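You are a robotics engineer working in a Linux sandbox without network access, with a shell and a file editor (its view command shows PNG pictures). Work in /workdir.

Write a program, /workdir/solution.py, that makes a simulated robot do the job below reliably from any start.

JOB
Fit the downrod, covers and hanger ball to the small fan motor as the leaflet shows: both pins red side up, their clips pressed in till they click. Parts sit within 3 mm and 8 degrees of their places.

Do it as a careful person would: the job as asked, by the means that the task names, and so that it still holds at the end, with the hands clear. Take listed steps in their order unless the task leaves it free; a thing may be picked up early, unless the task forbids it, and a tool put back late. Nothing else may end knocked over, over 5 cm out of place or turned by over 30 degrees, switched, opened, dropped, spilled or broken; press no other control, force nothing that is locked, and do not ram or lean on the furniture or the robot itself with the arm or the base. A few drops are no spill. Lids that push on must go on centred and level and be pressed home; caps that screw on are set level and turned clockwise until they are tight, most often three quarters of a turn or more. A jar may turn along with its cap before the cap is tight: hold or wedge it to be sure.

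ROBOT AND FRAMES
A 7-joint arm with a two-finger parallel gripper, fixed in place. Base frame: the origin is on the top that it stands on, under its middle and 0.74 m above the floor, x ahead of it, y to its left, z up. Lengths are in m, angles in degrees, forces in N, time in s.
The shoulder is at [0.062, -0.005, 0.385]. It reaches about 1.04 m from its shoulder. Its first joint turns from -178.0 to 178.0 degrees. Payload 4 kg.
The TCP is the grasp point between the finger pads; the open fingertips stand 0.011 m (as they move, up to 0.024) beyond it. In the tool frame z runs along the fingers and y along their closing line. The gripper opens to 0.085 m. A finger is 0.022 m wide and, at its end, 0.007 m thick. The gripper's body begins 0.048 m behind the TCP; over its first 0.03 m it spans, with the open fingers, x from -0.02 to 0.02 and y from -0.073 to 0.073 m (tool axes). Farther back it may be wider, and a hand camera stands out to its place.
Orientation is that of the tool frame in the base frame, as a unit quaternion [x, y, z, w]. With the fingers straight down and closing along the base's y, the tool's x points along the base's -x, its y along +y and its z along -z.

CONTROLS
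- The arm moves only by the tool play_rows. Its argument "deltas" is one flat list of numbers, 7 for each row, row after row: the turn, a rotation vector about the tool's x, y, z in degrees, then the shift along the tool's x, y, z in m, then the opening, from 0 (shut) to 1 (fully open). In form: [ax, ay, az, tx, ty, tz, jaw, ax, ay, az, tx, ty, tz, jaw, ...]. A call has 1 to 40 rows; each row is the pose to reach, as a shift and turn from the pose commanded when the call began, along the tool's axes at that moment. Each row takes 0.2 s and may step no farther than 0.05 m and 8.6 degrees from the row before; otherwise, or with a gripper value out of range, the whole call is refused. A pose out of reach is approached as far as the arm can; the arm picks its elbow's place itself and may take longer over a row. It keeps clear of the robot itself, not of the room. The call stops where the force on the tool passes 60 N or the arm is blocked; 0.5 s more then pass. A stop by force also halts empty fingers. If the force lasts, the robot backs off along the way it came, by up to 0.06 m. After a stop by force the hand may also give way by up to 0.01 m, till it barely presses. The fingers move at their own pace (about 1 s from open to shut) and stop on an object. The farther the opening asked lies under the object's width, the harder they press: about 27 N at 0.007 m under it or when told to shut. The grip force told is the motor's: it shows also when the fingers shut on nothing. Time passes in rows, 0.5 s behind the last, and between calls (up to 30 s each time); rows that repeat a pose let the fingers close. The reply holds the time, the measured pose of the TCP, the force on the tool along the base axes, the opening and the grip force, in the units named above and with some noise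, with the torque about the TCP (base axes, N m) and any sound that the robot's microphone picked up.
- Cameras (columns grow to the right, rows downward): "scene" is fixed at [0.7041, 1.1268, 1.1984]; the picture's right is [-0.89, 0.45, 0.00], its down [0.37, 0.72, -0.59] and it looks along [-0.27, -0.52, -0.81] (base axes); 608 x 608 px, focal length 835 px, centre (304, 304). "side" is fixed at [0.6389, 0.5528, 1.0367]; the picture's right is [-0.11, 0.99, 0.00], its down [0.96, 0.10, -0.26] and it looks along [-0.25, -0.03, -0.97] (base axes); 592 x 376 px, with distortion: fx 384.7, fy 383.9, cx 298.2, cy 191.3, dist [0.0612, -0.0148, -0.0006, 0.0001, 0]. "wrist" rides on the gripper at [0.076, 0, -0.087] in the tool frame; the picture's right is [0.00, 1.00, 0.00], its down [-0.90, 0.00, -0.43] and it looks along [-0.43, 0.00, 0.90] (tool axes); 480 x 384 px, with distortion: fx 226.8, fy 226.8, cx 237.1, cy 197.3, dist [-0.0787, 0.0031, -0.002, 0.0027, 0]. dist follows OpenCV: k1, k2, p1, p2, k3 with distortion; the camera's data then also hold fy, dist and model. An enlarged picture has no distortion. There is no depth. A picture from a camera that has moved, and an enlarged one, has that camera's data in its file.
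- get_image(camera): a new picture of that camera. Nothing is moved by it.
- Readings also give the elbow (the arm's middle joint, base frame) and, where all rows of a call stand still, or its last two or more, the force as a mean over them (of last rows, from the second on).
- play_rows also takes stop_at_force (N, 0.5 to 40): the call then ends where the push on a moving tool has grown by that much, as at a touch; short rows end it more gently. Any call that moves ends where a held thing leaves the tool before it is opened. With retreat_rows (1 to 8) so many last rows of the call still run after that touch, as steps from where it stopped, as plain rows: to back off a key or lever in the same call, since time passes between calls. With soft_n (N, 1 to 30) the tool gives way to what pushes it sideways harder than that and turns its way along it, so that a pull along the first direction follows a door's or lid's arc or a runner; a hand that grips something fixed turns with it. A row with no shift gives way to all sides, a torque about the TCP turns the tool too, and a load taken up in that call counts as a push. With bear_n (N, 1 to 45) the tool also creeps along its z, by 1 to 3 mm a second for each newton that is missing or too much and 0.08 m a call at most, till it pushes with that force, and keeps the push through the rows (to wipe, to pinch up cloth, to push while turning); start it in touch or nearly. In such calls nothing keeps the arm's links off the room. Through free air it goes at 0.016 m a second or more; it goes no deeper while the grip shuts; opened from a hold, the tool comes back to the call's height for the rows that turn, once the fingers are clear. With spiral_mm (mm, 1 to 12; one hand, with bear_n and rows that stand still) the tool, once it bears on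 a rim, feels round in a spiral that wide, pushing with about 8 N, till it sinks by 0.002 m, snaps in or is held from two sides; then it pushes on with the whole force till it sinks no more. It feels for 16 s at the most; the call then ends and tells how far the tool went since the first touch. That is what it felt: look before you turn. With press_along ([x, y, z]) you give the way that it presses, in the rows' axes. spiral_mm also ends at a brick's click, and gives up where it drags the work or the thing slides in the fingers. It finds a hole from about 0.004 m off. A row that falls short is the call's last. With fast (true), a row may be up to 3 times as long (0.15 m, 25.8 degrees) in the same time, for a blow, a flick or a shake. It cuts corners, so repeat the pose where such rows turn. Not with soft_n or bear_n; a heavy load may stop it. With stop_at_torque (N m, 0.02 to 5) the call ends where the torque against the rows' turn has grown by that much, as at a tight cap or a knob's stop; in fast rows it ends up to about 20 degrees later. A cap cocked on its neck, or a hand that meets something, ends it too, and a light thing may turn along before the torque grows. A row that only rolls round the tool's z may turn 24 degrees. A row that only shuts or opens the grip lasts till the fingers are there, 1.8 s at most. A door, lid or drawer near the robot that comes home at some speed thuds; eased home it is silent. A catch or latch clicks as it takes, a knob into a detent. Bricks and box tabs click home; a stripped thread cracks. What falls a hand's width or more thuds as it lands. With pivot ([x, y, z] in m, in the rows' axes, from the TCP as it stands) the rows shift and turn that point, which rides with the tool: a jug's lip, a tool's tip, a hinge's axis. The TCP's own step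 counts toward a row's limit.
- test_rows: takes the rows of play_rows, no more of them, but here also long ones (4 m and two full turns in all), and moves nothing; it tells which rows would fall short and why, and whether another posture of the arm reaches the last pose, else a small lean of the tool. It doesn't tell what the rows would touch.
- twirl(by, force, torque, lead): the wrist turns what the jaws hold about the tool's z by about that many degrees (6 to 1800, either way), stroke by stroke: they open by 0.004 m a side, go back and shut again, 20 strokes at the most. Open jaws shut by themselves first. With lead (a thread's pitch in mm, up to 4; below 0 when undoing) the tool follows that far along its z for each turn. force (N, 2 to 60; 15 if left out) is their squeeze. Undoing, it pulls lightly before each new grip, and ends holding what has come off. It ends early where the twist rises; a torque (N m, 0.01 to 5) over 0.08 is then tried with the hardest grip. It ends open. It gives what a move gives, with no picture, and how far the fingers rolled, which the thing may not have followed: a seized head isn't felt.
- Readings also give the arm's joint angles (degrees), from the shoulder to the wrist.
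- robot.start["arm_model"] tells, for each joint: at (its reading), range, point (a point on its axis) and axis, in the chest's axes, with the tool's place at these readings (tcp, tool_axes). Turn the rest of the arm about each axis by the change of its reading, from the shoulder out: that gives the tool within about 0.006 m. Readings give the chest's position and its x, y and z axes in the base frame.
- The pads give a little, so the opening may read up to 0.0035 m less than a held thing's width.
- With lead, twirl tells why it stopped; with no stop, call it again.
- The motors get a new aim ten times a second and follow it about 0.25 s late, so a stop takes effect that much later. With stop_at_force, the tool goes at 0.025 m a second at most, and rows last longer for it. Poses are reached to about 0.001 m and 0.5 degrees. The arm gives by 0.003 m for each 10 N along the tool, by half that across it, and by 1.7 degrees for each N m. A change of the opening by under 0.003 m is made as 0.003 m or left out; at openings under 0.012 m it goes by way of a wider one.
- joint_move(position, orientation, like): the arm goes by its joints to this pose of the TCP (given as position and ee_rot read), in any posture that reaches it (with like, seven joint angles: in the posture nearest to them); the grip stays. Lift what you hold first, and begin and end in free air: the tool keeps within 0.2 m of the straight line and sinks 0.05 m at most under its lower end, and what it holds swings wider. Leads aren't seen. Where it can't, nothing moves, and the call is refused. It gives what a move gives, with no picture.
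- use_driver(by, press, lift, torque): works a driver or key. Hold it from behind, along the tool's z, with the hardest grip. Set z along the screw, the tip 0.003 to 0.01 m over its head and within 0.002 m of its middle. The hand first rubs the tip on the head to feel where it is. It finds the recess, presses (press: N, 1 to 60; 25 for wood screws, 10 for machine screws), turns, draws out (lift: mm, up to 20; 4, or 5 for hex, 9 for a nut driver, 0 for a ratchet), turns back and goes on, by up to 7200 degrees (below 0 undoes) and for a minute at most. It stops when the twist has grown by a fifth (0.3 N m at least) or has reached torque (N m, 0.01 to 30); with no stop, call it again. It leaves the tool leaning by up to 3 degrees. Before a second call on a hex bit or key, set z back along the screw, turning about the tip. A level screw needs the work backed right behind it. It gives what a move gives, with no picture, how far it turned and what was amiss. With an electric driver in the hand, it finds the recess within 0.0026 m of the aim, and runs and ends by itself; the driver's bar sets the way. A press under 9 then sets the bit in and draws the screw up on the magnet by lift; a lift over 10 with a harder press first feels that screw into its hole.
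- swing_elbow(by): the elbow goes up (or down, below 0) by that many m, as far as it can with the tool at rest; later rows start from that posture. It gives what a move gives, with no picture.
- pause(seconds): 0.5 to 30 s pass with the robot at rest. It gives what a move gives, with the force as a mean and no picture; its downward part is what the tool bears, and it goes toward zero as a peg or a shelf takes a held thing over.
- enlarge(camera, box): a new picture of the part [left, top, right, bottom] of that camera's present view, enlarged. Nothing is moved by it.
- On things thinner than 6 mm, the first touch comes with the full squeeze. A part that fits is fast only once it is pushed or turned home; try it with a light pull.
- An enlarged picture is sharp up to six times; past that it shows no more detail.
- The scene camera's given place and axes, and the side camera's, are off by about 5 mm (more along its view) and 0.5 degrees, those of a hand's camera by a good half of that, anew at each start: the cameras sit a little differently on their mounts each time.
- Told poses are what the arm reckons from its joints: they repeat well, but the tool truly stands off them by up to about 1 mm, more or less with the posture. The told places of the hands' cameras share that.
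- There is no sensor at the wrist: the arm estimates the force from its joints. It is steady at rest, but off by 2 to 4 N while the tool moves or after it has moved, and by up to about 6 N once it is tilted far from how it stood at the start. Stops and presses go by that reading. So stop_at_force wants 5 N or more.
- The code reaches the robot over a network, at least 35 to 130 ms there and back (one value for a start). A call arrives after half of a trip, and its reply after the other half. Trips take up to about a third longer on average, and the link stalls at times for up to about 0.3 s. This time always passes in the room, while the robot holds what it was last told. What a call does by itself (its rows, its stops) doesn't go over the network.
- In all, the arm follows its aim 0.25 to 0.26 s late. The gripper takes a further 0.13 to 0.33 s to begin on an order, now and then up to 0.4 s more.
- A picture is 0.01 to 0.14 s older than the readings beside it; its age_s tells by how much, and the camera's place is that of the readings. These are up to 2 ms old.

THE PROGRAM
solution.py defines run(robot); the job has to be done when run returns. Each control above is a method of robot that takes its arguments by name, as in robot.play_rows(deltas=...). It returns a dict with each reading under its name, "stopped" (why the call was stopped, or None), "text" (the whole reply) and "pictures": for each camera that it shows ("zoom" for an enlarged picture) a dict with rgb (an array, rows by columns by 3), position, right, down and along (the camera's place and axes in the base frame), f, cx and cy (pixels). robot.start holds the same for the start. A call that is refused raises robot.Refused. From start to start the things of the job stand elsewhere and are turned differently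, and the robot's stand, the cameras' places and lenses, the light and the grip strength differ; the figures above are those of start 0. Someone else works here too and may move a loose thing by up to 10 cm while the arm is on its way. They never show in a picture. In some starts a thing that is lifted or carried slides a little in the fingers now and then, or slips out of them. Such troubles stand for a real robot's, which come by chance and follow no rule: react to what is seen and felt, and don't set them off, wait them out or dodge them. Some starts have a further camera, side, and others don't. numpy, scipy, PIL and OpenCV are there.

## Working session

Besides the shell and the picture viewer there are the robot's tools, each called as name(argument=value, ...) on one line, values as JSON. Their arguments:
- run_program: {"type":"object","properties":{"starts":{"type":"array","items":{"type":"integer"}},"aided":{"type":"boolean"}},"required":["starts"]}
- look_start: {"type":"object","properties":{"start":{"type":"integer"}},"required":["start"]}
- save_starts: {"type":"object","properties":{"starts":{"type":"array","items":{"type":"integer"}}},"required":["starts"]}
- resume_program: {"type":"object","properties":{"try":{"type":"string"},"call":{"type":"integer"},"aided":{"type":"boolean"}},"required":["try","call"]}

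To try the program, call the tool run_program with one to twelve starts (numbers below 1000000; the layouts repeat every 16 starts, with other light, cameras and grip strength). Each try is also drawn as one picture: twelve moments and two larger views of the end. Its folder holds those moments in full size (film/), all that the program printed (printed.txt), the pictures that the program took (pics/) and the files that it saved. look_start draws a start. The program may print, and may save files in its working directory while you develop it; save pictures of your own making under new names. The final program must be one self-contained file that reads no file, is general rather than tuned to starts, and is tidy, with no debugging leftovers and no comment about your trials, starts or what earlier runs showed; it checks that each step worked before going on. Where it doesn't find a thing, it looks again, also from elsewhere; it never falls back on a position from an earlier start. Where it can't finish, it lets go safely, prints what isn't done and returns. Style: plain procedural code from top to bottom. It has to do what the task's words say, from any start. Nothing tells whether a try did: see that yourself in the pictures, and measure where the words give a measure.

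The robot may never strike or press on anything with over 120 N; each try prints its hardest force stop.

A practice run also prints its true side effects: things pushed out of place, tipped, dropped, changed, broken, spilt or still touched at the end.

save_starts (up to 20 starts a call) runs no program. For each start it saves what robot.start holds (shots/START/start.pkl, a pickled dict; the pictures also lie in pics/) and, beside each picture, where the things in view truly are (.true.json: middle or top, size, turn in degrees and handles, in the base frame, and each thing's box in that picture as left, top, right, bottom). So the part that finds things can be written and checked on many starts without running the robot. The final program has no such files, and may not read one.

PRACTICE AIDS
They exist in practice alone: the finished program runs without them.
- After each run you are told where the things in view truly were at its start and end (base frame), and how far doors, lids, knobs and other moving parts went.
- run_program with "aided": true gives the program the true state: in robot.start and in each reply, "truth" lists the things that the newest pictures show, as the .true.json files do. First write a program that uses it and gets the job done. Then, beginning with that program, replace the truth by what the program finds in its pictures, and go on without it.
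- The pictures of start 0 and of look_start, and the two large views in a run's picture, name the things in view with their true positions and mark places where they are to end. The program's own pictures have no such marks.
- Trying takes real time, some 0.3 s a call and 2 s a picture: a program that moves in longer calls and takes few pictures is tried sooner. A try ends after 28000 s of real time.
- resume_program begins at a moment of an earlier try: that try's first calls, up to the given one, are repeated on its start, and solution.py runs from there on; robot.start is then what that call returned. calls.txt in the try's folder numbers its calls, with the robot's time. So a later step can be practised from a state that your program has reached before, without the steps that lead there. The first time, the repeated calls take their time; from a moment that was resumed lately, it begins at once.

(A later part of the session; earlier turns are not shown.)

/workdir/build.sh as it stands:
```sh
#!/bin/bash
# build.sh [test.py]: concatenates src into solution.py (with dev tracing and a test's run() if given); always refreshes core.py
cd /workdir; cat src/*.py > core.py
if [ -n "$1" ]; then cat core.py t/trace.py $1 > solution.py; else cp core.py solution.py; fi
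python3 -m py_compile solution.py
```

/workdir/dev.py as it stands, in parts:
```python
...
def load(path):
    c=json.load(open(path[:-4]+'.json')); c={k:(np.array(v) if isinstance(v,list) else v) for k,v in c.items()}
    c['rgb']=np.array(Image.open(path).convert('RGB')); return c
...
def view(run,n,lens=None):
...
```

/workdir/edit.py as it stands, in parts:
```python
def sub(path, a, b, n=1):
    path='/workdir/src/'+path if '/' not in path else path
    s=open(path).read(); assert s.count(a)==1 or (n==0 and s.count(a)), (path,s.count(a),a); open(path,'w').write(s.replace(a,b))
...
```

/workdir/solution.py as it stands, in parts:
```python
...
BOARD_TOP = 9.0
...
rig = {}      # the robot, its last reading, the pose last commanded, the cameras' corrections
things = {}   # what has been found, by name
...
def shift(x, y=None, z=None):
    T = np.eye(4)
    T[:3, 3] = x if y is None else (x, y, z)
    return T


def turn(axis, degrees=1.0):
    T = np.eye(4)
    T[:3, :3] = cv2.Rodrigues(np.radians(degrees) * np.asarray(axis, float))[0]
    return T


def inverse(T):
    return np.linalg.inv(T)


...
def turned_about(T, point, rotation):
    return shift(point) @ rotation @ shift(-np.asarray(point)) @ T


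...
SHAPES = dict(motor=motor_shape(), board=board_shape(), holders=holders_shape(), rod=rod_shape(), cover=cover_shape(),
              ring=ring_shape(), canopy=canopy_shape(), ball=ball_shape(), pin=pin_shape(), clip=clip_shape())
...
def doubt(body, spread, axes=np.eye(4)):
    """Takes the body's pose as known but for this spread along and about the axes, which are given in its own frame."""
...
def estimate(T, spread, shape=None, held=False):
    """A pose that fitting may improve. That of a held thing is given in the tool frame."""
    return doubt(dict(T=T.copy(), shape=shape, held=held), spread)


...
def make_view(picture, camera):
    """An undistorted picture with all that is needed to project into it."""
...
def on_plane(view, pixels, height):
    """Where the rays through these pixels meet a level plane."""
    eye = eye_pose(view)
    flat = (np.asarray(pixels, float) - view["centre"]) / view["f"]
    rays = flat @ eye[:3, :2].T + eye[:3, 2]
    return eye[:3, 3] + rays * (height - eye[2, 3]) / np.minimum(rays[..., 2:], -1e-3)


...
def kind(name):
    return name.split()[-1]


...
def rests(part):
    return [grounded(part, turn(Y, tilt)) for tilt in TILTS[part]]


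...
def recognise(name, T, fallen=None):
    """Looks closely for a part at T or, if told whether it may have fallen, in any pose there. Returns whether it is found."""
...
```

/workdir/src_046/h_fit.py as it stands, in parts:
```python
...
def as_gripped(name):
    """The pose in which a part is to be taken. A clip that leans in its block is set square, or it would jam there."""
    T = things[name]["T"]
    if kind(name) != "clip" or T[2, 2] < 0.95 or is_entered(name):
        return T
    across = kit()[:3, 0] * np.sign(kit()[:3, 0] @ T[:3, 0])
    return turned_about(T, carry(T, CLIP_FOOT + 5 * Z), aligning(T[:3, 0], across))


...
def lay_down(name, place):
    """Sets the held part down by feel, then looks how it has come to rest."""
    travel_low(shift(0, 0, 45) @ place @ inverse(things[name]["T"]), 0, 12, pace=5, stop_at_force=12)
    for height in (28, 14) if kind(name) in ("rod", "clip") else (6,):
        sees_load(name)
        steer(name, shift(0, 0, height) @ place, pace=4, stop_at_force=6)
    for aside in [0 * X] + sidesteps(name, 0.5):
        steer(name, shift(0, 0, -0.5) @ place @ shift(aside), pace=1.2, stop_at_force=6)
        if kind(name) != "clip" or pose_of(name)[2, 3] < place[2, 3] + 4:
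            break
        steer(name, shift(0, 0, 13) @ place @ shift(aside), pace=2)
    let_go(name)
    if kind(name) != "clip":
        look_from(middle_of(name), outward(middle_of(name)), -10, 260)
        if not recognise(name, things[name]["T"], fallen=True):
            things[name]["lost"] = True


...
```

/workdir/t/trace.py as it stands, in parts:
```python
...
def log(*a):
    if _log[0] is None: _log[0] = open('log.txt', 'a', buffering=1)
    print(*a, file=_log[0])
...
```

View /workdir/runs/047_start339/film.png

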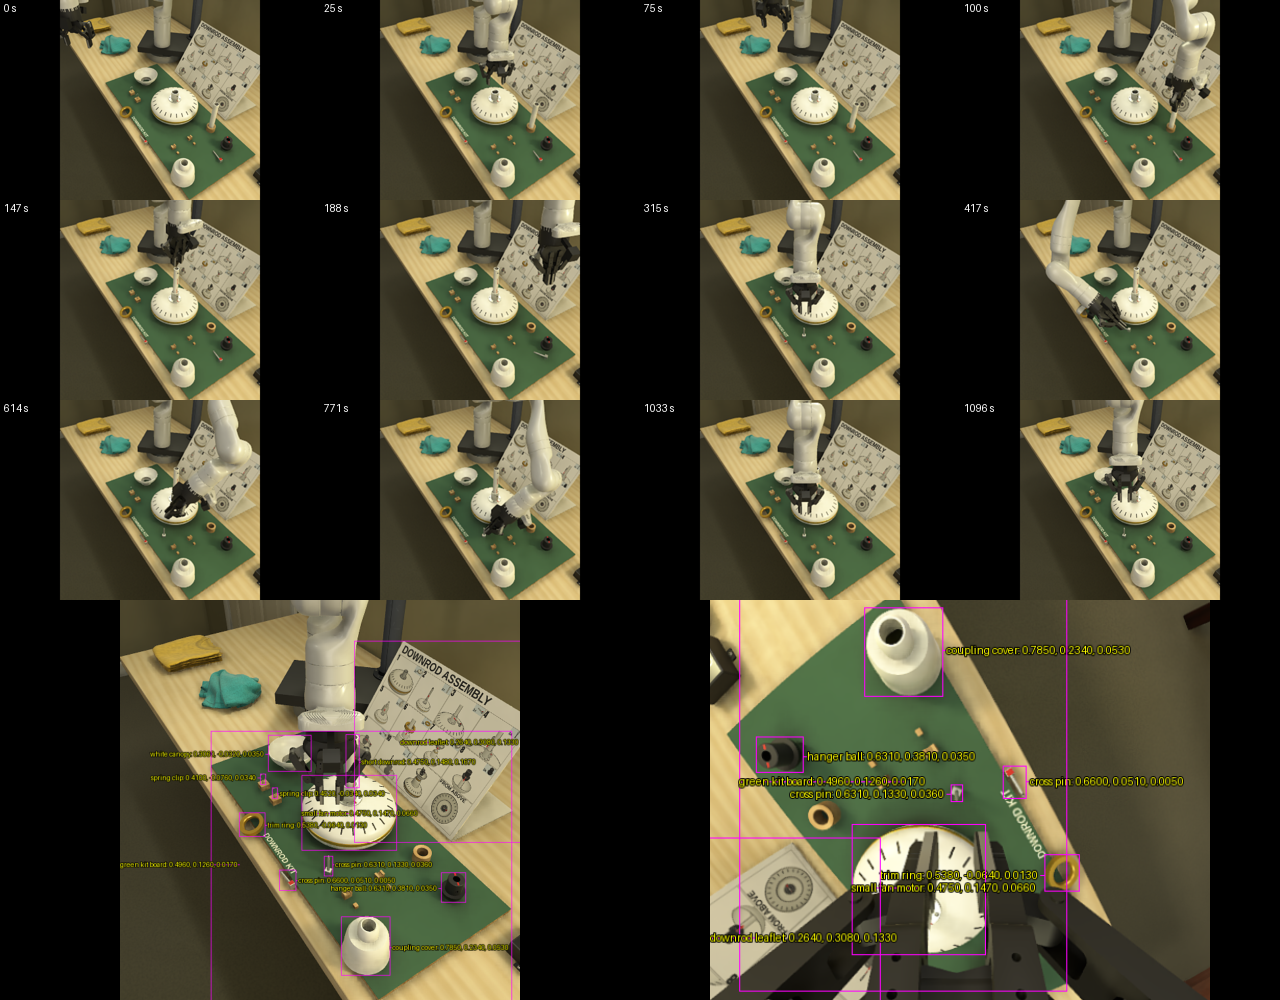

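View /workdir/runs/047_start331/film.png

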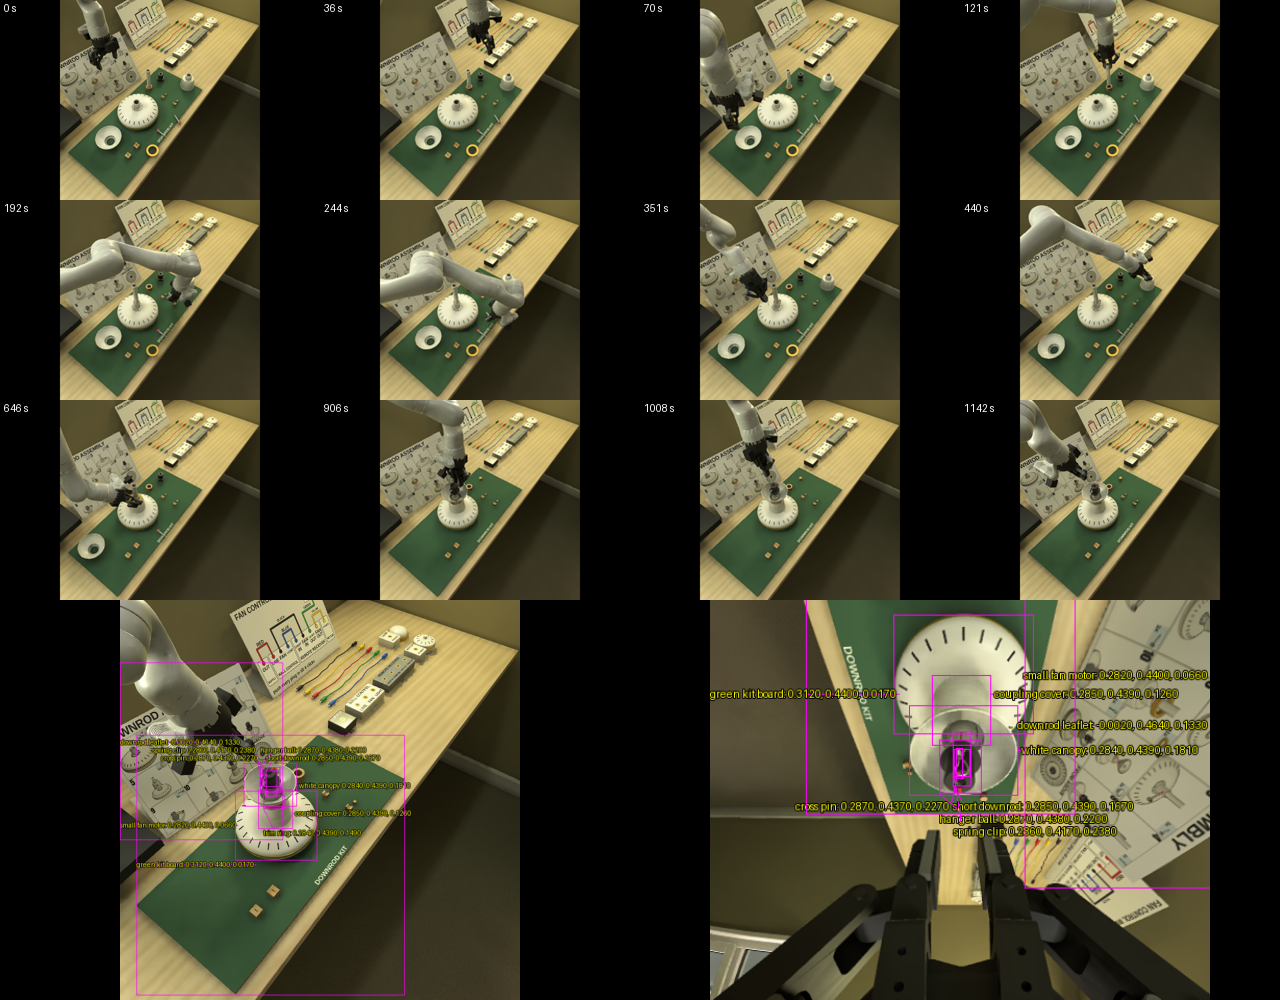

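```bash
cd /workdir; awk '{printf "%s:%s:%s ", $1, int($2), substr($4,1,2)}' runs/047_start339/calls.txt | cut -c1100-6000; echo; ls runs/047_start339/pics | grep png | tr '\n' ' ' | cut -c1-3000; echo; grep -n "def plan_taking" -A42 src/e_plan.py; grep -n "def cost_of_taking" -A24 src/e_plan.py
```

```text
83:en 117:185:pl 118:187:jo 119:188:pa 120:188:en 121:189:en 122:189:en 123:189:en 124:204:en 125:204:en 126:235:pl 127:243:jo 128:244:pl 129:245:pa 130:245:en 131:245:en 132:248:pl 133:250:pa 134:250:en 135:250:en 136:253:pl 137:255:pl 138:256:pl 139:258:pl 140:260:pa 141:260:en 142:260:en 143:269:pl 144:270:pl 145:271:pa 146:271:en 147:272:en 148:273:en 149:273:en 150:279:pl 151:281:pl 152:282:pl 153:284:pl 154:288:pl 155:291:jo 156:294:jo 157:295:pl 158:296:pa 159:296:en 160:296:en 161:315:pl 162:319:jo 163:320:pl 164:322:pa 165:322:en 166:322:en 167:325:pl 168:326:pa 169:326:en 170:326:en 171:329:pl 172:331:pl 173:333:pl 174:335:pl 175:336:pa 176:336:en 177:336:en 178:341:pl 179:342:pa 180:342:en 181:342:en 182:345:pl 183:347:pl 184:348:pl 185:350:pl 186:355:pl 187:358:jo 188:361:jo 189:363:pl 190:364:pa 191:364:en 192:364:en 193:395:pl 194:399:jo 195:401:pl 196:402:pa 197:402:en 198:402:en 199:406:pl 200:407:pa 201:407:en 202:407:en 203:410:pl 204:412:pl 205:413:pl 206:416:pl 207:417:pa 208:417:en 209:417:en 210:421:pl 211:423:pa 212:423:en 213:423:en 214:426:pl 215:427:pl 216:429:pl 217:431:pl 218:435:pl 219:439:jo 220:442:jo 221:443:pl 222:445:pa 223:445:en 224:445:en 225:463:jo 226:464:pl 227:465:pa 228:465:en 229:465:en 230:468:pl 231:470:pa 232:470:en 233:470:en 234:473:pl 235:474:pl 236:476:pl 237:478:pl 238:480:pa 239:480:en 240:480:en 241:480:en 242:480:en 243:488:pl 244:489:pa 245:490:en 246:490:en 247:493:pl 248:494:pl 249:495:pl 250:498:pl 251:503:pl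 252:506:jo 253:510:jo 254:511:pl 255:512:pa 256:512:en 257:512:en 258:544:pl 259:548:jo 260:549:pl 261:550:pa 262:551:en 263:551:en 264:554:pl 265:555:pa 266:555:en 267:555:en 268:558:pl 269:560:pl 270:561:pl 271:564:pl 272:565:pa 273:565:en 274:565:en 275:570:pl 276:571:pa 277:571:en 278:571:en 279:574:pl 280:576:pl 281:577:pl 282:580:pl 283:586:pl 284:591:jo 285:594:pl 286:595:pa 287:595:en 288:595:en 289:614:jo 290:615:pl 291:616:pa 292:616:en 293:617:en 294:620:pl 295:621:pa 296:621:en 297:621:en 298:624:pl 299:625:pl 300:627:pl 301:629:pl 302:630:pa 303:630:en 304:631:en 305:635:pl 306:636:pa 307:637:en 308:637:en 309:640:pl 310:642:pl 311:643:pl 312:645:pl 313:651:pl 314:654:jo 315:657:jo 316:659:pl 317:660:pa 318:660:en 319:660:en 320:691:pl 321:695:jo 322:697:pl 323:698:pa 324:698:en 325:698:en 326:702:pl 327:703:pa 328:703:en 329:703:en 330:706:pl 331:707:pl 332:709:pl 333:711:pl 334:712:pa 335:713:en 336:713:en 337:717:pl 338:719:pa 339:719:en 340:719:en 341:722:pl 342:723:pl 343:725:pl 344:727:pl 345:731:pl 346:735:jo 347:738:jo 348:739:pl 349:740:pa 350:740:en 351:741:en 352:759:jo 353:760:pl 354:761:pa 355:762:en 356:762:en 357:765:pl 358:766:pa 359:766:en 360:766:en 361:769:pl 362:771:pl 363:773:pl 364:775:pl 365:776:pa 366:776:en 367:776:en 368:781:pl 369:782:pa 370:782:en 371:782:en 372:785:pl 373:787:pl 374:788:pl 375:790:pl 376:795:pl 377:798:jo 378:801:jo 379:802:pl 380:804:pa 381:804:en 382:804:en 383:835:pl 384:839:jo 385:841:pl 386:842:pa 387:842:en 388:842:en 389:846:pl 390:847:pa 391:847:en 392:847:en 393:850:pl 394:851:pl 395:853:pl 396:855:pl 397:856:pa 398:857:en 399:857:en 400:861:pl 401:862:pa 402:862:en 403:862:en 404:865:pl 405:867:pl 406:868:pl 407:871:pl 408:874:pl 409:878:jo 410:881:jo 411:882:pl 412:883:pa 413:883:en 414:884:en 415:901:jo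 416:902:pl 417:903:pa 418:903:en 419:903:en 420:907:pl 421:908:pa 422:908:en 423:908:en 424:911:pl 425:912:pl 426:914:pl 427:916:pl 428:917:pa 429:918:en 430:918:en 431:922:pl 432:924:pa 433:924:en 434:924:en 435:927:pl 436:928:pl 437:930:pl 438:932:pl 439:937:pl 440:941:jo 441:944:jo 442:945:pl 443:947:pa 444:947:en 445:947:en 446:978:pl 447:982:jo 448:983:pl 449:985:pa 450:985:en 451:985:en 452:988:pl 453:989:pa 454:989:en 455:990:en 456:992:pl 457:994:pl 458:995:pl 459:997:pl 460:999:pa 461:999:en 462:999:en 463:1003:pl 464:1004:pa 465:1005:en 466:1005:en 467:1005:en 468:1005:en 469:1010:en 470:1010:en 471:1013:pl 472:1014:pl 473:1016:pl 474:1018:pl 475:1024:pl 476:1029:jo 477:1032:pl 478:1033:pa 479:1033:en 480:1034:en 481:1050:jo 482:1051:pl 483:1052:pa 484:1052:en 485:1053:en 486:1056:pl 487:1057:pa 488:1057:en 489:1057:en 490:1060:pl 491:1062:pl 492:1064:pl 493:1066:pl 494:1067:pa 495:1067:en 496:1067:en 497:1071:pl 498:1072:pa 499:1073:en 500:1073:en 501:1075:pl 502:1077:pl 503:1078:pl 504:1081:pl 505:1082:pl 506:1086:jo 507:1087:pa 508:1087:en 509:1087:en 510:1095:pl 

000_scene.png 000_side.png 000_wrist.png 001_scene.png 002_wrist.png 006_wrist.png 011_zoom.png 015_zoom.png 018_zoom.png 019_zoom.png 023_zoom.png 028_scene.png 029_zoom.png 032_zoom.png 033_zoom.png 034_zoom.png 035_zoom.png 036_zoom.png 037_zoom.png 038_zoom.png 040_zoom.png 041_zoom.png 042_zoom.png 043_zoom.png 045_zoom.png 046_zoom.png 047_zoom.png 051_zoom.png 052_zoom.png 053_zoom.png 054_zoom.png 055_zoom.png 056_zoom.png 057_zoom.png 058_zoom.png 065_zoom.png 066_zoom.png 070_zoom.png 071_zoom.png 078_zoom.png 080_zoom.png 083_zoom.png 084_zoom.png 085_zoom.png 087_zoom.png 090_zoom.png 091_zoom.png 095_zoom.png 096_zoom.png 101_zoom.png 102_zoom.png 107_zoom.png 108_zoom.png 116_zoom.png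 117_zoom.png 120_zoom.png 121_zoom.png 134_zoom.png 135_zoom.png 136_zoom.png 137_zoom.png 142_zoom.png 143_zoom.png 144_zoom.png 145_zoom.png 146_zoom.png 148_zoom.png 154_zoom.png 155_zoom.png 159_zoom.png 160_zoom.png 166_zoom.png 167_zoom.png 172_zoom.png 173_zoom.png 174_zoom.png 175_zoom.png 186_zoom.png 187_zoom.png 193_zoom.png 194_zoom.png 197_zoom.png 198_zoom.png 205_zoom.png 206_zoom.png 209_zoom.png 210_zoom.png 221_zoom.png 222_zoom.png 228_zoom.png 229_zoom.png 232_zoom.png 233_zoom.png 240_zoom.png 241_zoom.png 244_zoom.png 245_zoom.png 256_zoom.png 257_zoom.png 262_zoom.png 263_zoom.png 266_zoom.png 267_zoom.png 273_zoom.png 274_zoom.png 275_zoom.png 276_zoom.png 280_zoom.png 281_zoom.png 291_zoom.png 292_zoom.png 298_zoom.png 299_zoom.png 302_zoom.png 303_zoom.png 309_zoom.png 310_zoom.png 313_zoom.png 314_zoom.png 324_zoom.png 325_zoom.png 330_zoom.png 331_zoom.png 334_zoom.png 335_zoom.png 341_zoom.png 342_zoom.png 345_zoom.png 346_zoom.png 357_zoom.png 358_zoom.png 364_zoom.png 365_zoom.png 368_zoom.png 369_zoom.png 375_zoom.png 376_zoom.png 379_zoom.png 380_zoom.png 391_zoom.png 392_zoom.png 396_zoom.png 397_zoom.png 400_zoom.png 401_zoom.png 408_zoom.png 409_zoom.png 412_zoom.png 413_zoom.png 423_zoom.png 424_zoom.png 430_zoom.png 431_zoom.png 434_zoom.png 435_zoom.png 441_zoom.png 442_zoom.png 445_zoom.png 446_zoom.png 457_zoom.png 458_zoom.png 462_zoom.png 463_zoom.png 466_zoom.png 467_zoom.png 473_zoom.png 474_zoom.png 477_zoom.png 478_zoom.png 489_zoom.png 490_zoom.png 496_zoom.png 497_zoom.png 500_zoom.png 501_zoom.png 507_zoom.png 508_zoom.png 511_zoom.png 512_zoom.png 513_zoom.png 514_zoom.png 515_zoom.png 516_zoom.png 526_zoom.png 527_zoom.png 531_zoom.png 532_zoom.png 535_zoom.png 536_zoom.png 542_zoom.png 543_zoom.png 546_zoom.png 547_zoom.png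 556_zoom.png 557_zoom.png 

259:def plan_taking(name, goals, relay=True, more_ways=()):
260-    """A grip and the goal that it leads to; or, failing that, a grip and a place to lay the part down first.
261-
262-    A held part keeps its grip. Returns None if there is no plan."""
263-    part, pose, known = kind(name), pose_of(name), {}
264-    ways = sorted([*grips(part), *more_ways], key=lambda way: way["cost"])
265-
266-    def best_goal(way):
267-        return min(((cost_of_fitting(name, way, goal, known), goal) for goal in goals), key=lambda pair: pair[0])
268-
269-    def taking(at, rest, tries):
270-        """The grips that can take the part at a pose and then fit it or, given a rest, lay it down so."""
271-        in_hand = at is pose and things[name]["held"]
272-
273-        def cost(way):
274-            if not points_down(at @ way["T"]) or rest is not None and not clears_floor(part, rest, way):
275-                return np.inf
276-            onward = best_goal(way)[0] if rest is None else 0.0
277-            return onward if in_hand or np.isinf(onward) else onward + cost_of_taking(name, way, at)
278-        return cheapest([present_grip(name)] if in_hand else ways, cost, tries)
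279-
280-    for _, way in taking(pose, None, 24):
281-        return way, best_goal(way)[1], None
282-    if not relay or not any(np.isfinite(best_goal(way)[0]) for way in ways):
283-        return None
284-    upright, *fallen = rests(part)[:1 if part in ("rod", "clip") else 2]
285-    steps = [(upright, None), (grounded(part, pose), upright)]
286-    for rest, next_rest in steps + [step for T in fallen for step in ((T, upright), (grounded(part, pose), T))]:
287-        firsts = taking(pose, rest, 40)
288-        for poses in places(name, rest) if firsts else []:
289-            plans = []
290-            for place in poses:
291-                for cost, (first, way) in cheapest(firsts, lambda f: cost_of_taking(name, f[1], place, -0.8), 1):
292-                    cost += first + 0.4 * apart(pose, place)[1]
293-                    plans += [(cost + onward, way, place) for onward, _ in taking(place, next_rest, 1)]
294-            if plans:
295-                _, way, place = min(plans, key=lambda plan: plan[0])
296-                return way, None, place
297-    return None
298-
299-
170:def cost_of_taking(name, way, pose, margin=0.0):
171-    """How awkward it is for the open hand to come down on the part at this pose; infinite if it can't, or missed it so twice."""
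172-    T = pose @ way["T"]
173-    if not (points_down(T) and in_reach(T, 6 + 3 * margin) and in_reach(above(T, 45, way), 6 + 3 * margin)):
174-        return np.inf
175-    if count_near(T, rig["missed"]) > 1:
176-        return np.inf
177-    gap, margin = floor_distance(kind(name), pose), margin - 0.6 * way["tight"]
178-    T = shift(0, 0, -gap * (abs(gap) < 2.5)) @ T   # a part that seems all but to touch the floor does
179-    clear = (min(hand_room(T, w, [name]) for w in (way["width"], way["opening"])) > 1.0 + margin
180-             and hand_room(T, way["opening"], [name, "board", "table"]) > 2.5 + margin
181-             and all(hand_room(above(T, h, way), way["opening"], [name]) > 4 + 3 * min(margin, 0) for h in range(15, 200, 18)))
182-    return way["cost"] + max(awkwardness(T), awkwardness(above(T, 45, way))) if clear else np.inf
183-
184-
185-def cheapest(options, cost, tries):
186-    """The first few options whose cost is finite, as pairs of cost and option, the cheapest first."""
187-    rated = ((c, option) for option in options if np.isfinite(c := cost(option)))
188-    return sorted(islice(rated, tries), key=lambda pair: pair[0])
189-
190-
191-def cost_of_fitting(name, way, goal, known):
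192-    """How awkward it is to bring the part through the goal's poses with this grip; infinite if it can't be done."""
193-    tools, slack = [pose @ way["T"] for pose in goal["poses"]], way.get("slack", 0.0)
194-    key = tuple(np.round(tools[0].ravel(), 2))
```

```bash
cd /workdir; cat t/p12.py; sed -n 212,258p src/e_plan.py; grep -n "def rests" -A22 src/*.py | cut -d- -f3- ; ls runs | grep -E "_start(3|19|99|115|131|147|163|179|195|211|227|243|259|275|291|307|323)$" | tr '\n' ' '
```

```text
# plans for a pin that lies rolled in its hole
from dev import *
import sys,time
for n in map(int,sys.argv[1:]):
    world(n)
    for k in [k for k in things if k[:3] in ('pin','cli')]: del things[k]
    for name in SEATS:
        things[name]=estimate(seat_of(name),[1]*6,SHAPES[kind(name)])
        if kind(name)=='pin':
            out=[]
            for roll in (-150,-90,-60,-41,-20,-8,8,20,41,60,90,135,180):
                things[name]['T']=seat_of(name)@turn(X,roll); steps=[]
                for k in range(5):
                    plan=choose_plan(name)
                    if not plan: steps.append('X'); break
                    steps.append(plan[1]['roll']); things[name]['T']=seat_of(name)@turn(X,plan[1]['roll'])
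                    if plan[1]['roll']==0: break
                out.append('%d:%s'%(roll,','.join(map(str,steps))))
            things[name]['T']=seat_of(name)
            print(n,name,*out,flush=True)
                 clip=[shift(*block, 13.7) @ shift(-CLIP_FOOT) for block in CLIP_BLOCKS])
    return [kit() @ T for T in poses.get(kind(name), []) if is_vacant(name, kit() @ T)]


def inside_board(point):
    """How far a point is within the board's edges."""
    return float(np.min(BOARD_HALF - np.abs(carry(inverse(kit()), point)[:2] - SHAPES["board"]["bound"][0][:2])))


def safety(point):
    """How far a point is from where a dropped part would do harm or bounce off: an edge, the motor's rim or a waiting clip."""
    clips = [np.linalg.norm((thing["T"][:3, 3] - point)[:2]) for name, thing in things.items()
             if kind(name) == "clip" and not thing["held"]]
    from_motor = np.linalg.norm((kit()[:3, 3] - point)[:2])
    return min(inside_board(point) + 32, from_motor - 75, 1.5 * min(clips, default=np.inf) + 20, 115)


def free_spots(name):
    """Open places on the board, in easy reach, the roomiest first."""
    spots = []
    for x, y in product(range(-320, 321, 20), range(-140, 81, 20)):
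        spot = carry(kit(), [x, y, BOARD_TOP])
        room = clearance(spot[None] + [0, 0, 12], [name, "board", "table"])
        far = np.linalg.norm((spot - rig["arm"]["points"][0])[:2]) / rig["arm"]["span"]
        if room > things[name]["shape"]["bound"][1] + 8:
            way_there = np.linalg.norm(spot - pose_of(name)[:3, 3])
            spots.append((min(room, safety(spot) - 20) - 300 * max(0, abs(far - 0.72) - 0.1) - 0.05 * way_there, spot))
    apart_spots = []
    for _, spot in sorted(spots, key=lambda pair: -pair[0]):
        if all(np.linalg.norm(spot - other) > 55 for other in apart_spots):
            apart_spots.append(spot)
    return apart_spots


def places(name, rest):
    """For each spot, the poses in which the part may be laid down so. An upright rod or clip goes into its holder."""
    if kind(name) == "clip" and rest[2, 2] > 0.999:
        return [[T, turned_about(T, carry(T, CLIP_FOOT), turn(Z, 180))] for T in holder_poses(name)]
    spots = [T[:3, 3] for T in holder_poses(name) if rest[2, 2] > 0.999] + free_spots(name)[:8]
    return [[shift(spot) @ turn(Z, yaw) @ rest for yaw in range(0, 360, 20)] for spot in spots]


def clears_floor(part, rest, way):
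    T = rest @ way["T"]
    return points_down(T) and (part == "clip" or carry(T, hand_shape(way["opening"])["skin"])[:, 2].min() > 0.4)


src/e_plan.py:17:def rests(part):
    return [grounded(part, turn(Y, tilt)) for tilt in TILTS[part]]


def grip(rotation, point, across, depth, width, opening, cost=0.0, makeshift=False):
    """A way to hold a part: the point, in the part's frame, lies so far across the pads and so deep between them.

    A makeshift grip only serves to bring the part to a better place."""
    pinch = np.array([across, 0, fingertip(width) - depth])
    return dict(T=shift(point) @ rotation @ shift(-pinch), pinch=pinch, width=width, opening=opening, cost=cost,
                makeshift=makeshift, tight=False)


def present_grip(name):
    """The grip in which the held part is seen to be."""
    return dict(things[name]["way"], T=inverse(things[name]["T"]), slack=1.0)


def head_grip(roll, side, lean, depth, skew=0, outward=0.0):
    """By two sides of a pin's head, the pads ending flush with it or so much farther out."""
    flush = 11 - (5 - depth * np.sin(np.radians(lean))) / np.cos(np.radians(lean))
    return grip(turn(X, roll) @ hand_turn(90 - 90 * side + skew, side * lean), (5.5 + outward, 0, 0), -side * flush * (lean >= 0),
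                depth, (14 if roll % 180 else 12) + abs(skew) / 11, 24 + abs(skew) / 8,
017_start131 025_start179 026_start195 027_start211 030_start227 031_start227 033_start243 036_start259 037_start275 039_start291 044_start307 
```

```bash
cd /workdir; rm -f v/a.png; python3 -m t.sheet 047_start339 6 210 166 174 186 197 209 221 232 244 256 266 273 291 302 313 324 334 345 357
```

```text
(no output)
```

View /workdir/v/a.png

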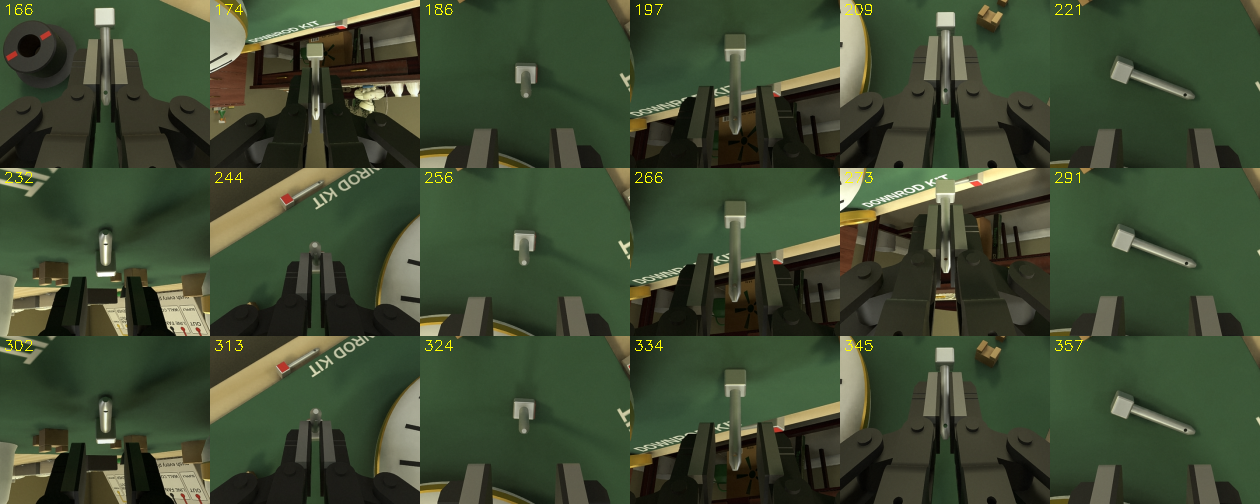

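```bash
cd /workdir; sed -n 81,112p src/g_find.py; sed -n 135,259p src/g_find.py; grep -n "pin=\[" src/b_shapes*.py | cut -c1-260; grep -n "PAINT" -A8 src/b_shapes2.py | head -30; grep -n "TILTS" src/*.py | head -2
```

```text
def match(view, part, body, points, tangents, reach):
    """Slides an outline and the part's colours over the picture by up to reach mm. Returns the best score and its shift."""
    steps = int(reach * pixels_per_mm(view, body))
    scores = shift_scores(view, body, *pixels_and_normals(view, body, points, tangents), steps)
    colours = patches(part, placed(body, view), eye_pose(view)[:3, 3])
    for colour, probes in colours:
        weight = 0.35 if colour == "other" else 0.6
        scores *= 1 - weight + weight * slide([colour_maps(view)[colour]] * len(probes), project(view, probes), steps)
    _, score, _, jump = cv2.minMaxLoc(scores)
    telling = part != "pin" or any(colour == "red" for colour, _ in colours)
    return score * (1.0 if telling else 0.75), np.subtract(jump, steps)


def tint(views, part, body, others):
    """How well the colours at a part's place match its own, in the views that show them."""
    matches = {}
    for view in views:
        for colour, probes in patches(part, placed(body, view), eye_pose(view)[:3, 3]):
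            probes = probes[in_sight(view, probes, others)]
            if len(probes):
                matches.setdefault(colour, []).append(sample(colour_maps(view)[colour], project(view, probes)[None]).mean())
    return float(np.mean([np.mean(values) for values in matches.values()] or [1.0]))


def redness(views, pin):
    """How red the place of a pin's red face is, in the view that shows it best, if only as a sliver."""
    probes = np.array([circle(2, z, 4)[:, :3] + 5.5 * X for z in (6.8, 7.2, 7.6)])
    facing = [view for view in views if unit(carry(inverse(placed(pin, view)), eye_pose(view)[:3, 3]))[2] > 0.03]
    return max((sample(colour_maps(view)["red"], project(view, carry(placed(pin, view), probes))).mean(axis=1).max()
                for view in facing), default=0.0)


# ---------------------------------------------------------------- finding the parts

def attitudes(part, fallen):
    """For each way that a part may rest, its poses turned about the vertical."""
    found = []
    for rest in rests(part)[:None if fallen else 1]:
        upright, large = abs(rest[2, 2]) > 0.999, SHAPES[part]["bound"][1] > 50
        step = 360 if upright and part not in ("ball", "clip") else 5 if large else 12
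        rolls = (0, 90, 180, 270) if part == "pin" and rest[2, 2] > 0.9 else (0,)
        yaws = range(0, 180 if upright and part != "clip" else 360, step)
        found.append([turn(Z, yaw) @ rest @ turn(X, roll) for yaw in yaws for roll in rolls])
    return found


def scan(view, part, spots, poses, reach):
    """Slides the part in each pose over the picture, up to reach mm from each spot. Returns pairs of score and pose."""
    shape, eye, found = SHAPES[part], eye_pose(view)[:3, 3], []
    for spot, pose in product(spots, poses):
        body = dict(T=shift(spot) @ pose, shape=shape, held=False)
        points, tangents = edges_from(shape, carry(inverse(body["T"]), eye))
        chosen = np.linspace(0, len(points) - 1, 130).astype(int)
        chosen = chosen[~hidden(carry(body["T"], points[chosen]), eye, shape, body["T"])]
        score, jump = match(view, part, body, points[chosen], tangents[chosen], reach)
        middle = carry(body["T"], shape["bound"][0])
        found.append((score, shift(on_plane(view, project(view, middle) + jump, middle[2]) - middle) @ body["T"]))
    return found


def best_first(found, least):
    return [T for score, T in sorted(found, key=lambda pair: -pair[0]) if score > least]


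def sweep(view, part, fallen):
    """Scans all of the board and the table round it that the view shows. Returns poses, the likeliest first."""
    found = []
    for poses in attitudes(part, fallen):
        pitch = np.clip(2600 / carry(poses[0], SHAPES[part]["skin"])[:, 2].max(), 25, 130)
        spots = carry(kit(), [(x + pitch / 2, y + pitch / 2, BOARD_TOP) for x in np.arange(-450, 450, pitch)
                              for y in np.arange(-225, 165, pitch)])
        found += scan(view, part, spots[in_picture(view, project(view, spots), -pitch / 3)], poses, 0.6 * pitch)
    return best_first(found, 0.25)


def tilts_at(name, T, fallen):
    """How a part that is seen at about T may be tilted: over the board's edge or, after a fall, propped on something."""
    middle, radius = carry(T, SHAPES[kind(name)]["bound"][0]), SHAPES[kind(name)]["bound"][1]
    edge = np.abs(carry(inverse(kit()), middle)[:2] - SHAPES["board"]["bound"][0][:2]) - BOARD_HALF
    astride = abs(edge.max()) < radius
    propped = fallen and kind(name) != "clip" and clearance(middle[None], [name, "board", "table"]) < 0.9 * radius
    if kind(name) == "pin":
        return [turn(np.cross(Z, T[:3, 0]), tilt) for tilt in (-6, -12, 9, 17, 24) if astride or propped]
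    over_edge = [turn(kit()[:3, 1 - np.argmax(edge)], tilt) for tilt in (12, -12) if astride]
    return over_edge + [turn(turn(Z, a)[:3, 0], tilt) for a in range(0, 360, 45) for tilt in (15, 30) if propped]


def variants(name, T, eye, fallen):
    """Guesses at a part that is seen at about T: turned about its axis, tilted, on the board or on the table."""
    part, shape, tilts = kind(name), SHAPES[kind(name)], tilts_at(name, T, fallen)
    middle, level, guesses = carry(T, shape["bound"][0]), np.eye(4), []
    spins = [turn(X, roll) for roll in (0, 90, 180, 270)] if part == "pin" else [
        turn(Z, spin) for spin in (range(0, 180, 15) if part in ("rod", "ball") else (0,))]
    lies = [(level, False)] + [(tilt, False) for tilt in tilts] + ([(level, True)] if tilts else [])
    for (tilt, on_table), spin in product(lies, spins):
        pose = turned_about(T @ spin, middle, tilt)
        for _ in range(4):
            gap = carry(pose, shape["skin"])[:, 2].min() if on_table else floor_distance(part, pose)
            pose = shift((middle - eye) * gap / (eye[2] - middle[2])) @ pose
        guesses.append(doubt_resting(dict(T=pose, shape=shape, held=False), [3, 3, 2, *[5 if tilts else 2] * 2, 8]))
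    return guesses


def recognise(name, T, fallen=None):
    """Looks closely for a part at T or, if told whether it may have fallen, in any pose there. Returns whether it is found."""
    part, shape = kind(name), SHAPES[kind(name)]
    middle = carry(T, shape["bound"][0])
    views = both_cameras(middle, frame_size(shape) + 15)
    guesses = [doubt_resting(dict(T=T, shape=shape, held=False), [3, 3, 2, 2, 2, 8])]
    if fallen is not None:
        poses = [pose for poses in attitudes(part, fallen) for pose in poses]
        rough = best_first(scan(views[0], part, [[*middle[:2], BOARD_TOP]], poses, 20), 0.15)[:4]
        guesses = [guess for pose in rough for guess in variants(name, pose, eye_pose(views[0])[:3, 3], fallen)]
    if not guesses:
        return False
    quality, likeness, body = likeliest(views, name, guesses, resting=fallen is not None)
    if part == "pin":   # the gleam along its shank passes for an edge
        nudged = [turned_about(body["T"], body["T"][:3, 3], turn(Z, yaw)) for yaw in np.linspace(-7, 7, 5)]
        guesses = [doubt_resting(dict(body, T=T), [2, 2, 2, 3, 3, 4]) for T in nudged]
        quality, likeness, body = likeliest(views, name, guesses, resting=True)
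    alike = max(quality * likeness, quality - 0.3) > (0.78 if part == "clip" else 0.6)
    in_view = sum(len(outline(view, body, bystanders(name))[0]) for view in views) > 0.5 * len(shape["lines"])
    if found := alike and in_view and is_vacant(name, body["T"]):
        things[name] = dict(body, quality=quality)
    return found


def look_for(name, view, poses, fallen):
    """Looks at the part's holder and then at the first few different places of these poses. Returns whether it is found."""
    if any(recognise(name, T) for T in holder_poses(name)):
        return True
    tried = []
    for T in poses():
        middle = carry(T, SHAPES[kind(name)]["bound"][0])
        new = len(tried) < 4 and all(np.linalg.norm(middle - other) > 20 for other in tried)
        if new and is_vacant(name, T) and len(in_sight(view, middle[None], bystanders(name))):
            tried.append(middle)
            if recognise(name, T, fallen):
                return True
    return False


def search(names, near=()):
    """Looks down on the table from one place after another, first over the given points, till the parts are found."""
    missing, fallen = list(names), len(near) > 0
    lookouts = [carry(inverse(kit()), point)[:2] for point in near]
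    for x, y in lookouts + [(230, -50), (-230, -50), (0, -130), (330, -150), (-330, -150), (150, 60), (-150, 60)]:
        with suppress(Trouble):
            over(x, y)
            view = mosaic()
            swept = cache(lambda part: sweep(view, part, fallen))
            missing = [name for name in missing if not look_for(name, view, lambda: swept(kind(name)), fallen)]
        if not missing:
            return
    raise Impasse("not found: " + ", ".join(missing))


src/b_shapes2.py:89:    pin=[("grey", np.outer(range(-32, -2, 6), X), None),
82:PAINT = dict(
83-    rod=[("white", circle(5, z, 4)[:, :3], None) for z in (50, 120)],
84-    cover=[("white", circle(26, 45, 10)[:, :3], None)],
85-    ring=[("brass", circle(24, 6, 10)[:, :3], None)],
86-    canopy=[("white", circle(44, 26, 10)[:, :3], None)],
87-    ball=[("black", circle(14, 25, 10)[:, :3], None), ("red", np.array([(x, 0, 51.4) for x in (-12, -10, 10, 12)]), Z)],
88-    clip=[],
89-    pin=[("grey", np.outer(range(-32, -2, 6), X), None),
90-         ("other", carry(shift(-20, 0, 0) @ turn(Y, 90), circle(11, 0, 10)[:, :3]), None),
src/e_plan.py:4:TILTS = dict(rod=(0, 90), pin=(-6.6, 90), clip=(0, 90, -90), cover=(0, 96.5), ring=(0,), canopy=(0, 51, 180), ball=(0, 103, 180))
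src/e_plan.py:18:    return [grounded(part, turn(Y, tilt)) for tilt in TILTS[part]]
```

```bash
cd /workdir; rm -f v/a.png; python3 -m t.sheet 047_start339 6 210 159 160 186 187 193 194 197 198 205 206 221 222 228 229 240 241 256 257
```

```text
(no output)
```

View /workdir/v/a.png

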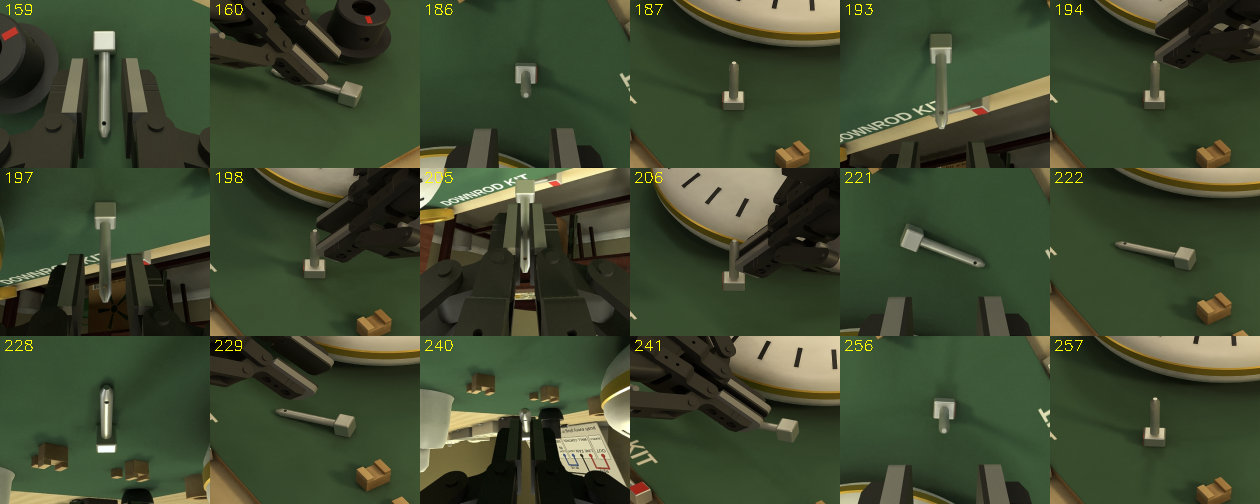

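```bash
cd /workdir; cat > e1.py <<'EOF'
from edit import *
sub('h_fit.py','''    """Sets the held part down by feel, then looks how it has come to rest."""
''','''    """Sets the held part down by feel, then looks how it has come to rest.

    A pin that stays standing on its head may hide its red face, so it is taken to be turned as it was set."""
''')
sub('h_fit.py','''        if not recognise(name, things[name]["T"], fallen=True):
            things[name]["lost"] = True
''','''        T = things[name]["T"]
        if not (kind(name) == "pin" and T[2, 0] < -0.95 and recognise(name, T) or recognise(name, T, fallen=True)):
            things[name]["lost"] = True
''')
EOF
python3 e1.py; ./build.sh
cat > t/stand.py <<'EOF'
import sys,re,core
from dev import *
w0=view('039_start291',20)
K=shift(475,147.5,things['motor']['T'][2,3] if 'motor' in things else w0['things']['motor'][0][2,3])@turn(Z,45)
old=w0['things']['motor'][0]; things.clear()
for nm in ('motor','board','table'):
    if nm in w0['things']: things[nm]=estimate(K@inverse(old)@w0['things'][nm][0],[1]*6,SHAPES[nm])
for l in rig['lens'].values(): l['T']=np.eye(4); doubt(l,[4,4,4,.5,.5,.5])
for n in (186,256,221):
    vs=[]
    for k,cam in ((n,'wrist'),(n+1,'scene')):
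        v=make_view(load('runs/047_start339/pics/%03d_zoom.png'%k),cam); vs.append(v)
    vs[1]['drift']=vs[0]['drift']
    recognise.__globals__['both_cameras']=lambda p,s: vs
    for yaw in (-45,135):
        T=shift(631,133,BOARD_TOP+K[2,3])@turn(Z,yaw)@rests('pin')[1]
        for fallen in (None,True):
            things['lower pin']=estimate(T,[1]*6,SHAPES['pin'])
            r=recognise('lower pin',T,fallen); t=things['lower pin']
            print(n,'set red',T[:3,2].round(1),'fallen',fallen,r,'q %.2f'%t.get('quality',0),'red',t['T'][:3,2].round(1),'x',t['T'][:3,0].round(1),flush=True)
EOF
timeout 100 python3 -m t.stand 2>&1 | tail -14; stat -c '%y %n' runs/047_start3*/film.png | cut -c12-19,36-; stat -c '%y %n' runs/047_start3*/solution.py | cut -c12-19,36- | sed -n '1p;$p'; nproc
```

```text
186 set red [ 0.7 -0.7  0. ] fallen None False q 0.00 red [ 0.7 -0.7  0. ] x [ 0. -0. -1.]
186 set red [ 0.7 -0.7  0. ] fallen True True q 0.75 red [-0.2  1.   0. ] x [ 0.  0. -1.]
186 set red [-0.7  0.7  0. ] fallen None False q 0.00 red [-0.7  0.7  0. ] x [-0.  0. -1.]
186 set red [-0.7  0.7  0. ] fallen True True q 0.75 red [-0.2  1.   0. ] x [ 0.  0. -1.]
256 set red [ 0.7 -0.7  0. ] fallen None False q 0.00 red [ 0.7 -0.7  0. ] x [ 0. -0. -1.]
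256 set red [ 0.7 -0.7  0. ] fallen True True q 0.77 red [-0.2  1.   0. ] x [ 0.  0. -1.]
256 set red [-0.7  0.7  0. ] fallen None False q 0.00 red [-0.7  0.7  0. ] x [-0.  0. -1.]
256 set red [-0.7  0.7  0. ] fallen True True q 0.77 red [-0.2  1.   0. ] x [ 0.  0. -1.]
221 set red [ 0.7 -0.7  0. ] fallen None False q 0.00 red [ 0.7 -0.7  0. ] x [ 0. -0. -1.]
221 set red [ 0.7 -0.7  0. ] fallen True False q 0.00 red [ 0.7 -0.7  0. ] x [ 0. -0. -1.]
221 set red [-0.7  0.7  0. ] fallen None False q 0.00 red [-0.7  0.7  0. ] x [-0.  0. -1.]
221 set red [-0.7  0.7  0. ] fallen True False q 0.00 red [-0.7  0.7  0. ] x [-0.  0. -1.]
00:00:00 runs/047_start328/film.png
00:00:00 runs/047_start329/film.png
00:00:00 runs/047_start330/film.png
00:00:00 runs/047_start331/film.png
00:00:00 runs/047_start332/film.png
00:00:00 runs/047_start333/film.png
00:00:00 runs/047_start334/film.png
00:00:00 runs/047_start335/film.png
00:00:00 runs/047_start336/film.png
00:00:00 runs/047_start337/film.png
00:00:00 runs/047_start338/film.png
00:00:00 runs/047_start339/film.png
03:49:31 runs/047_start328/solution.py
03:49:24 runs/047_start339/solution.py
2
```

```bash
cd /workdir; python3 - <<'EOF'
s=open('t/stand.py').read()
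a=s.index('    for yaw in (-45,135):')
s=s[:a]+'''    spot=on_plane(vs[0],np.array(vs[0]['rgb'].shape[1::-1])/2,BOARD_TOP+K[2,3]+(25 if n!=221 else 5))
    T=shift(*spot[:2],BOARD_TOP+K[2,3])@rests('pin')[1]; things['lower pin']=estimate(T,[1]*6,SHAPES['pin'])
    r=recognise('lower pin',T,True); F=things['lower pin']['T']; print(n,'free search',r,F[:3,2].round(1),F[:3,0].round(1))
    for yaw in (3,93,177):
        T=shift(*(F[:2,3]+[1.5,-1]),BOARD_TOP+K[2,3])@turn(Z,yaw)@rests('pin')[1] if n==221 else turned_about(shift(1.5,-1,0)@F,F[:3,3],turn(Z,yaw))
        things['lower pin']=estimate(T,[1]*6,SHAPES['pin'])
        r=recognise('lower pin',T); t=things['lower pin']
        print('   set red',T[:3,2].round(1),r,'q %.2f'%t.get('quality',0),'red',t['T'][:3,2].round(1),flush=True)
'''
open('t/stand.py','w').write(s)
EOF
timeout 100 python3 -m t.stand 2>&1 | tail -14; awk 'length>130' solution.py | wc -l
```

```text
186 free search True [-0.2  1.   0. ] [ 0.  0. -1.]
   set red [-0.2  1.   0. ] True q 0.75 red [-0.2  1.   0. ]
   set red [-1.  -0.2  0. ] False q 0.00 red [-1.  -0.2  0. ]
   set red [ 0.1 -1.   0. ] True q 0.75 red [ 0.2 -1.  -0. ]
256 free search True [-0.2  1.   0. ] [ 0.  0. -1.]
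   set red [-0.2  1.   0. ] True q 0.76 red [-0.2  1.   0. ]
   set red [-1.  -0.2  0. ] False q 0.00 red [-1.  -0.2  0. ]
   set red [ 0.1 -1.   0. ] True q 0.76 red [ 0.1 -1.  -0. ]
221 free search False [1. 0. 0.] [ 0.  0. -1.]
   set red [1.  0.1 0. ] False q 0.00 red [1.  0.1 0. ]
   set red [-0.1  1.   0. ] False q 0.00 red [-0.1  1.   0. ]
   set red [-1.   0.1  0. ] False q 0.00 red [-1.   0.1  0. ]
0
```

```bash
cd /workdir; ./build.sh; cp solution.py final_048.py; cp -r src src_048; grep -c "log(" solution.py
```

```text
0
```

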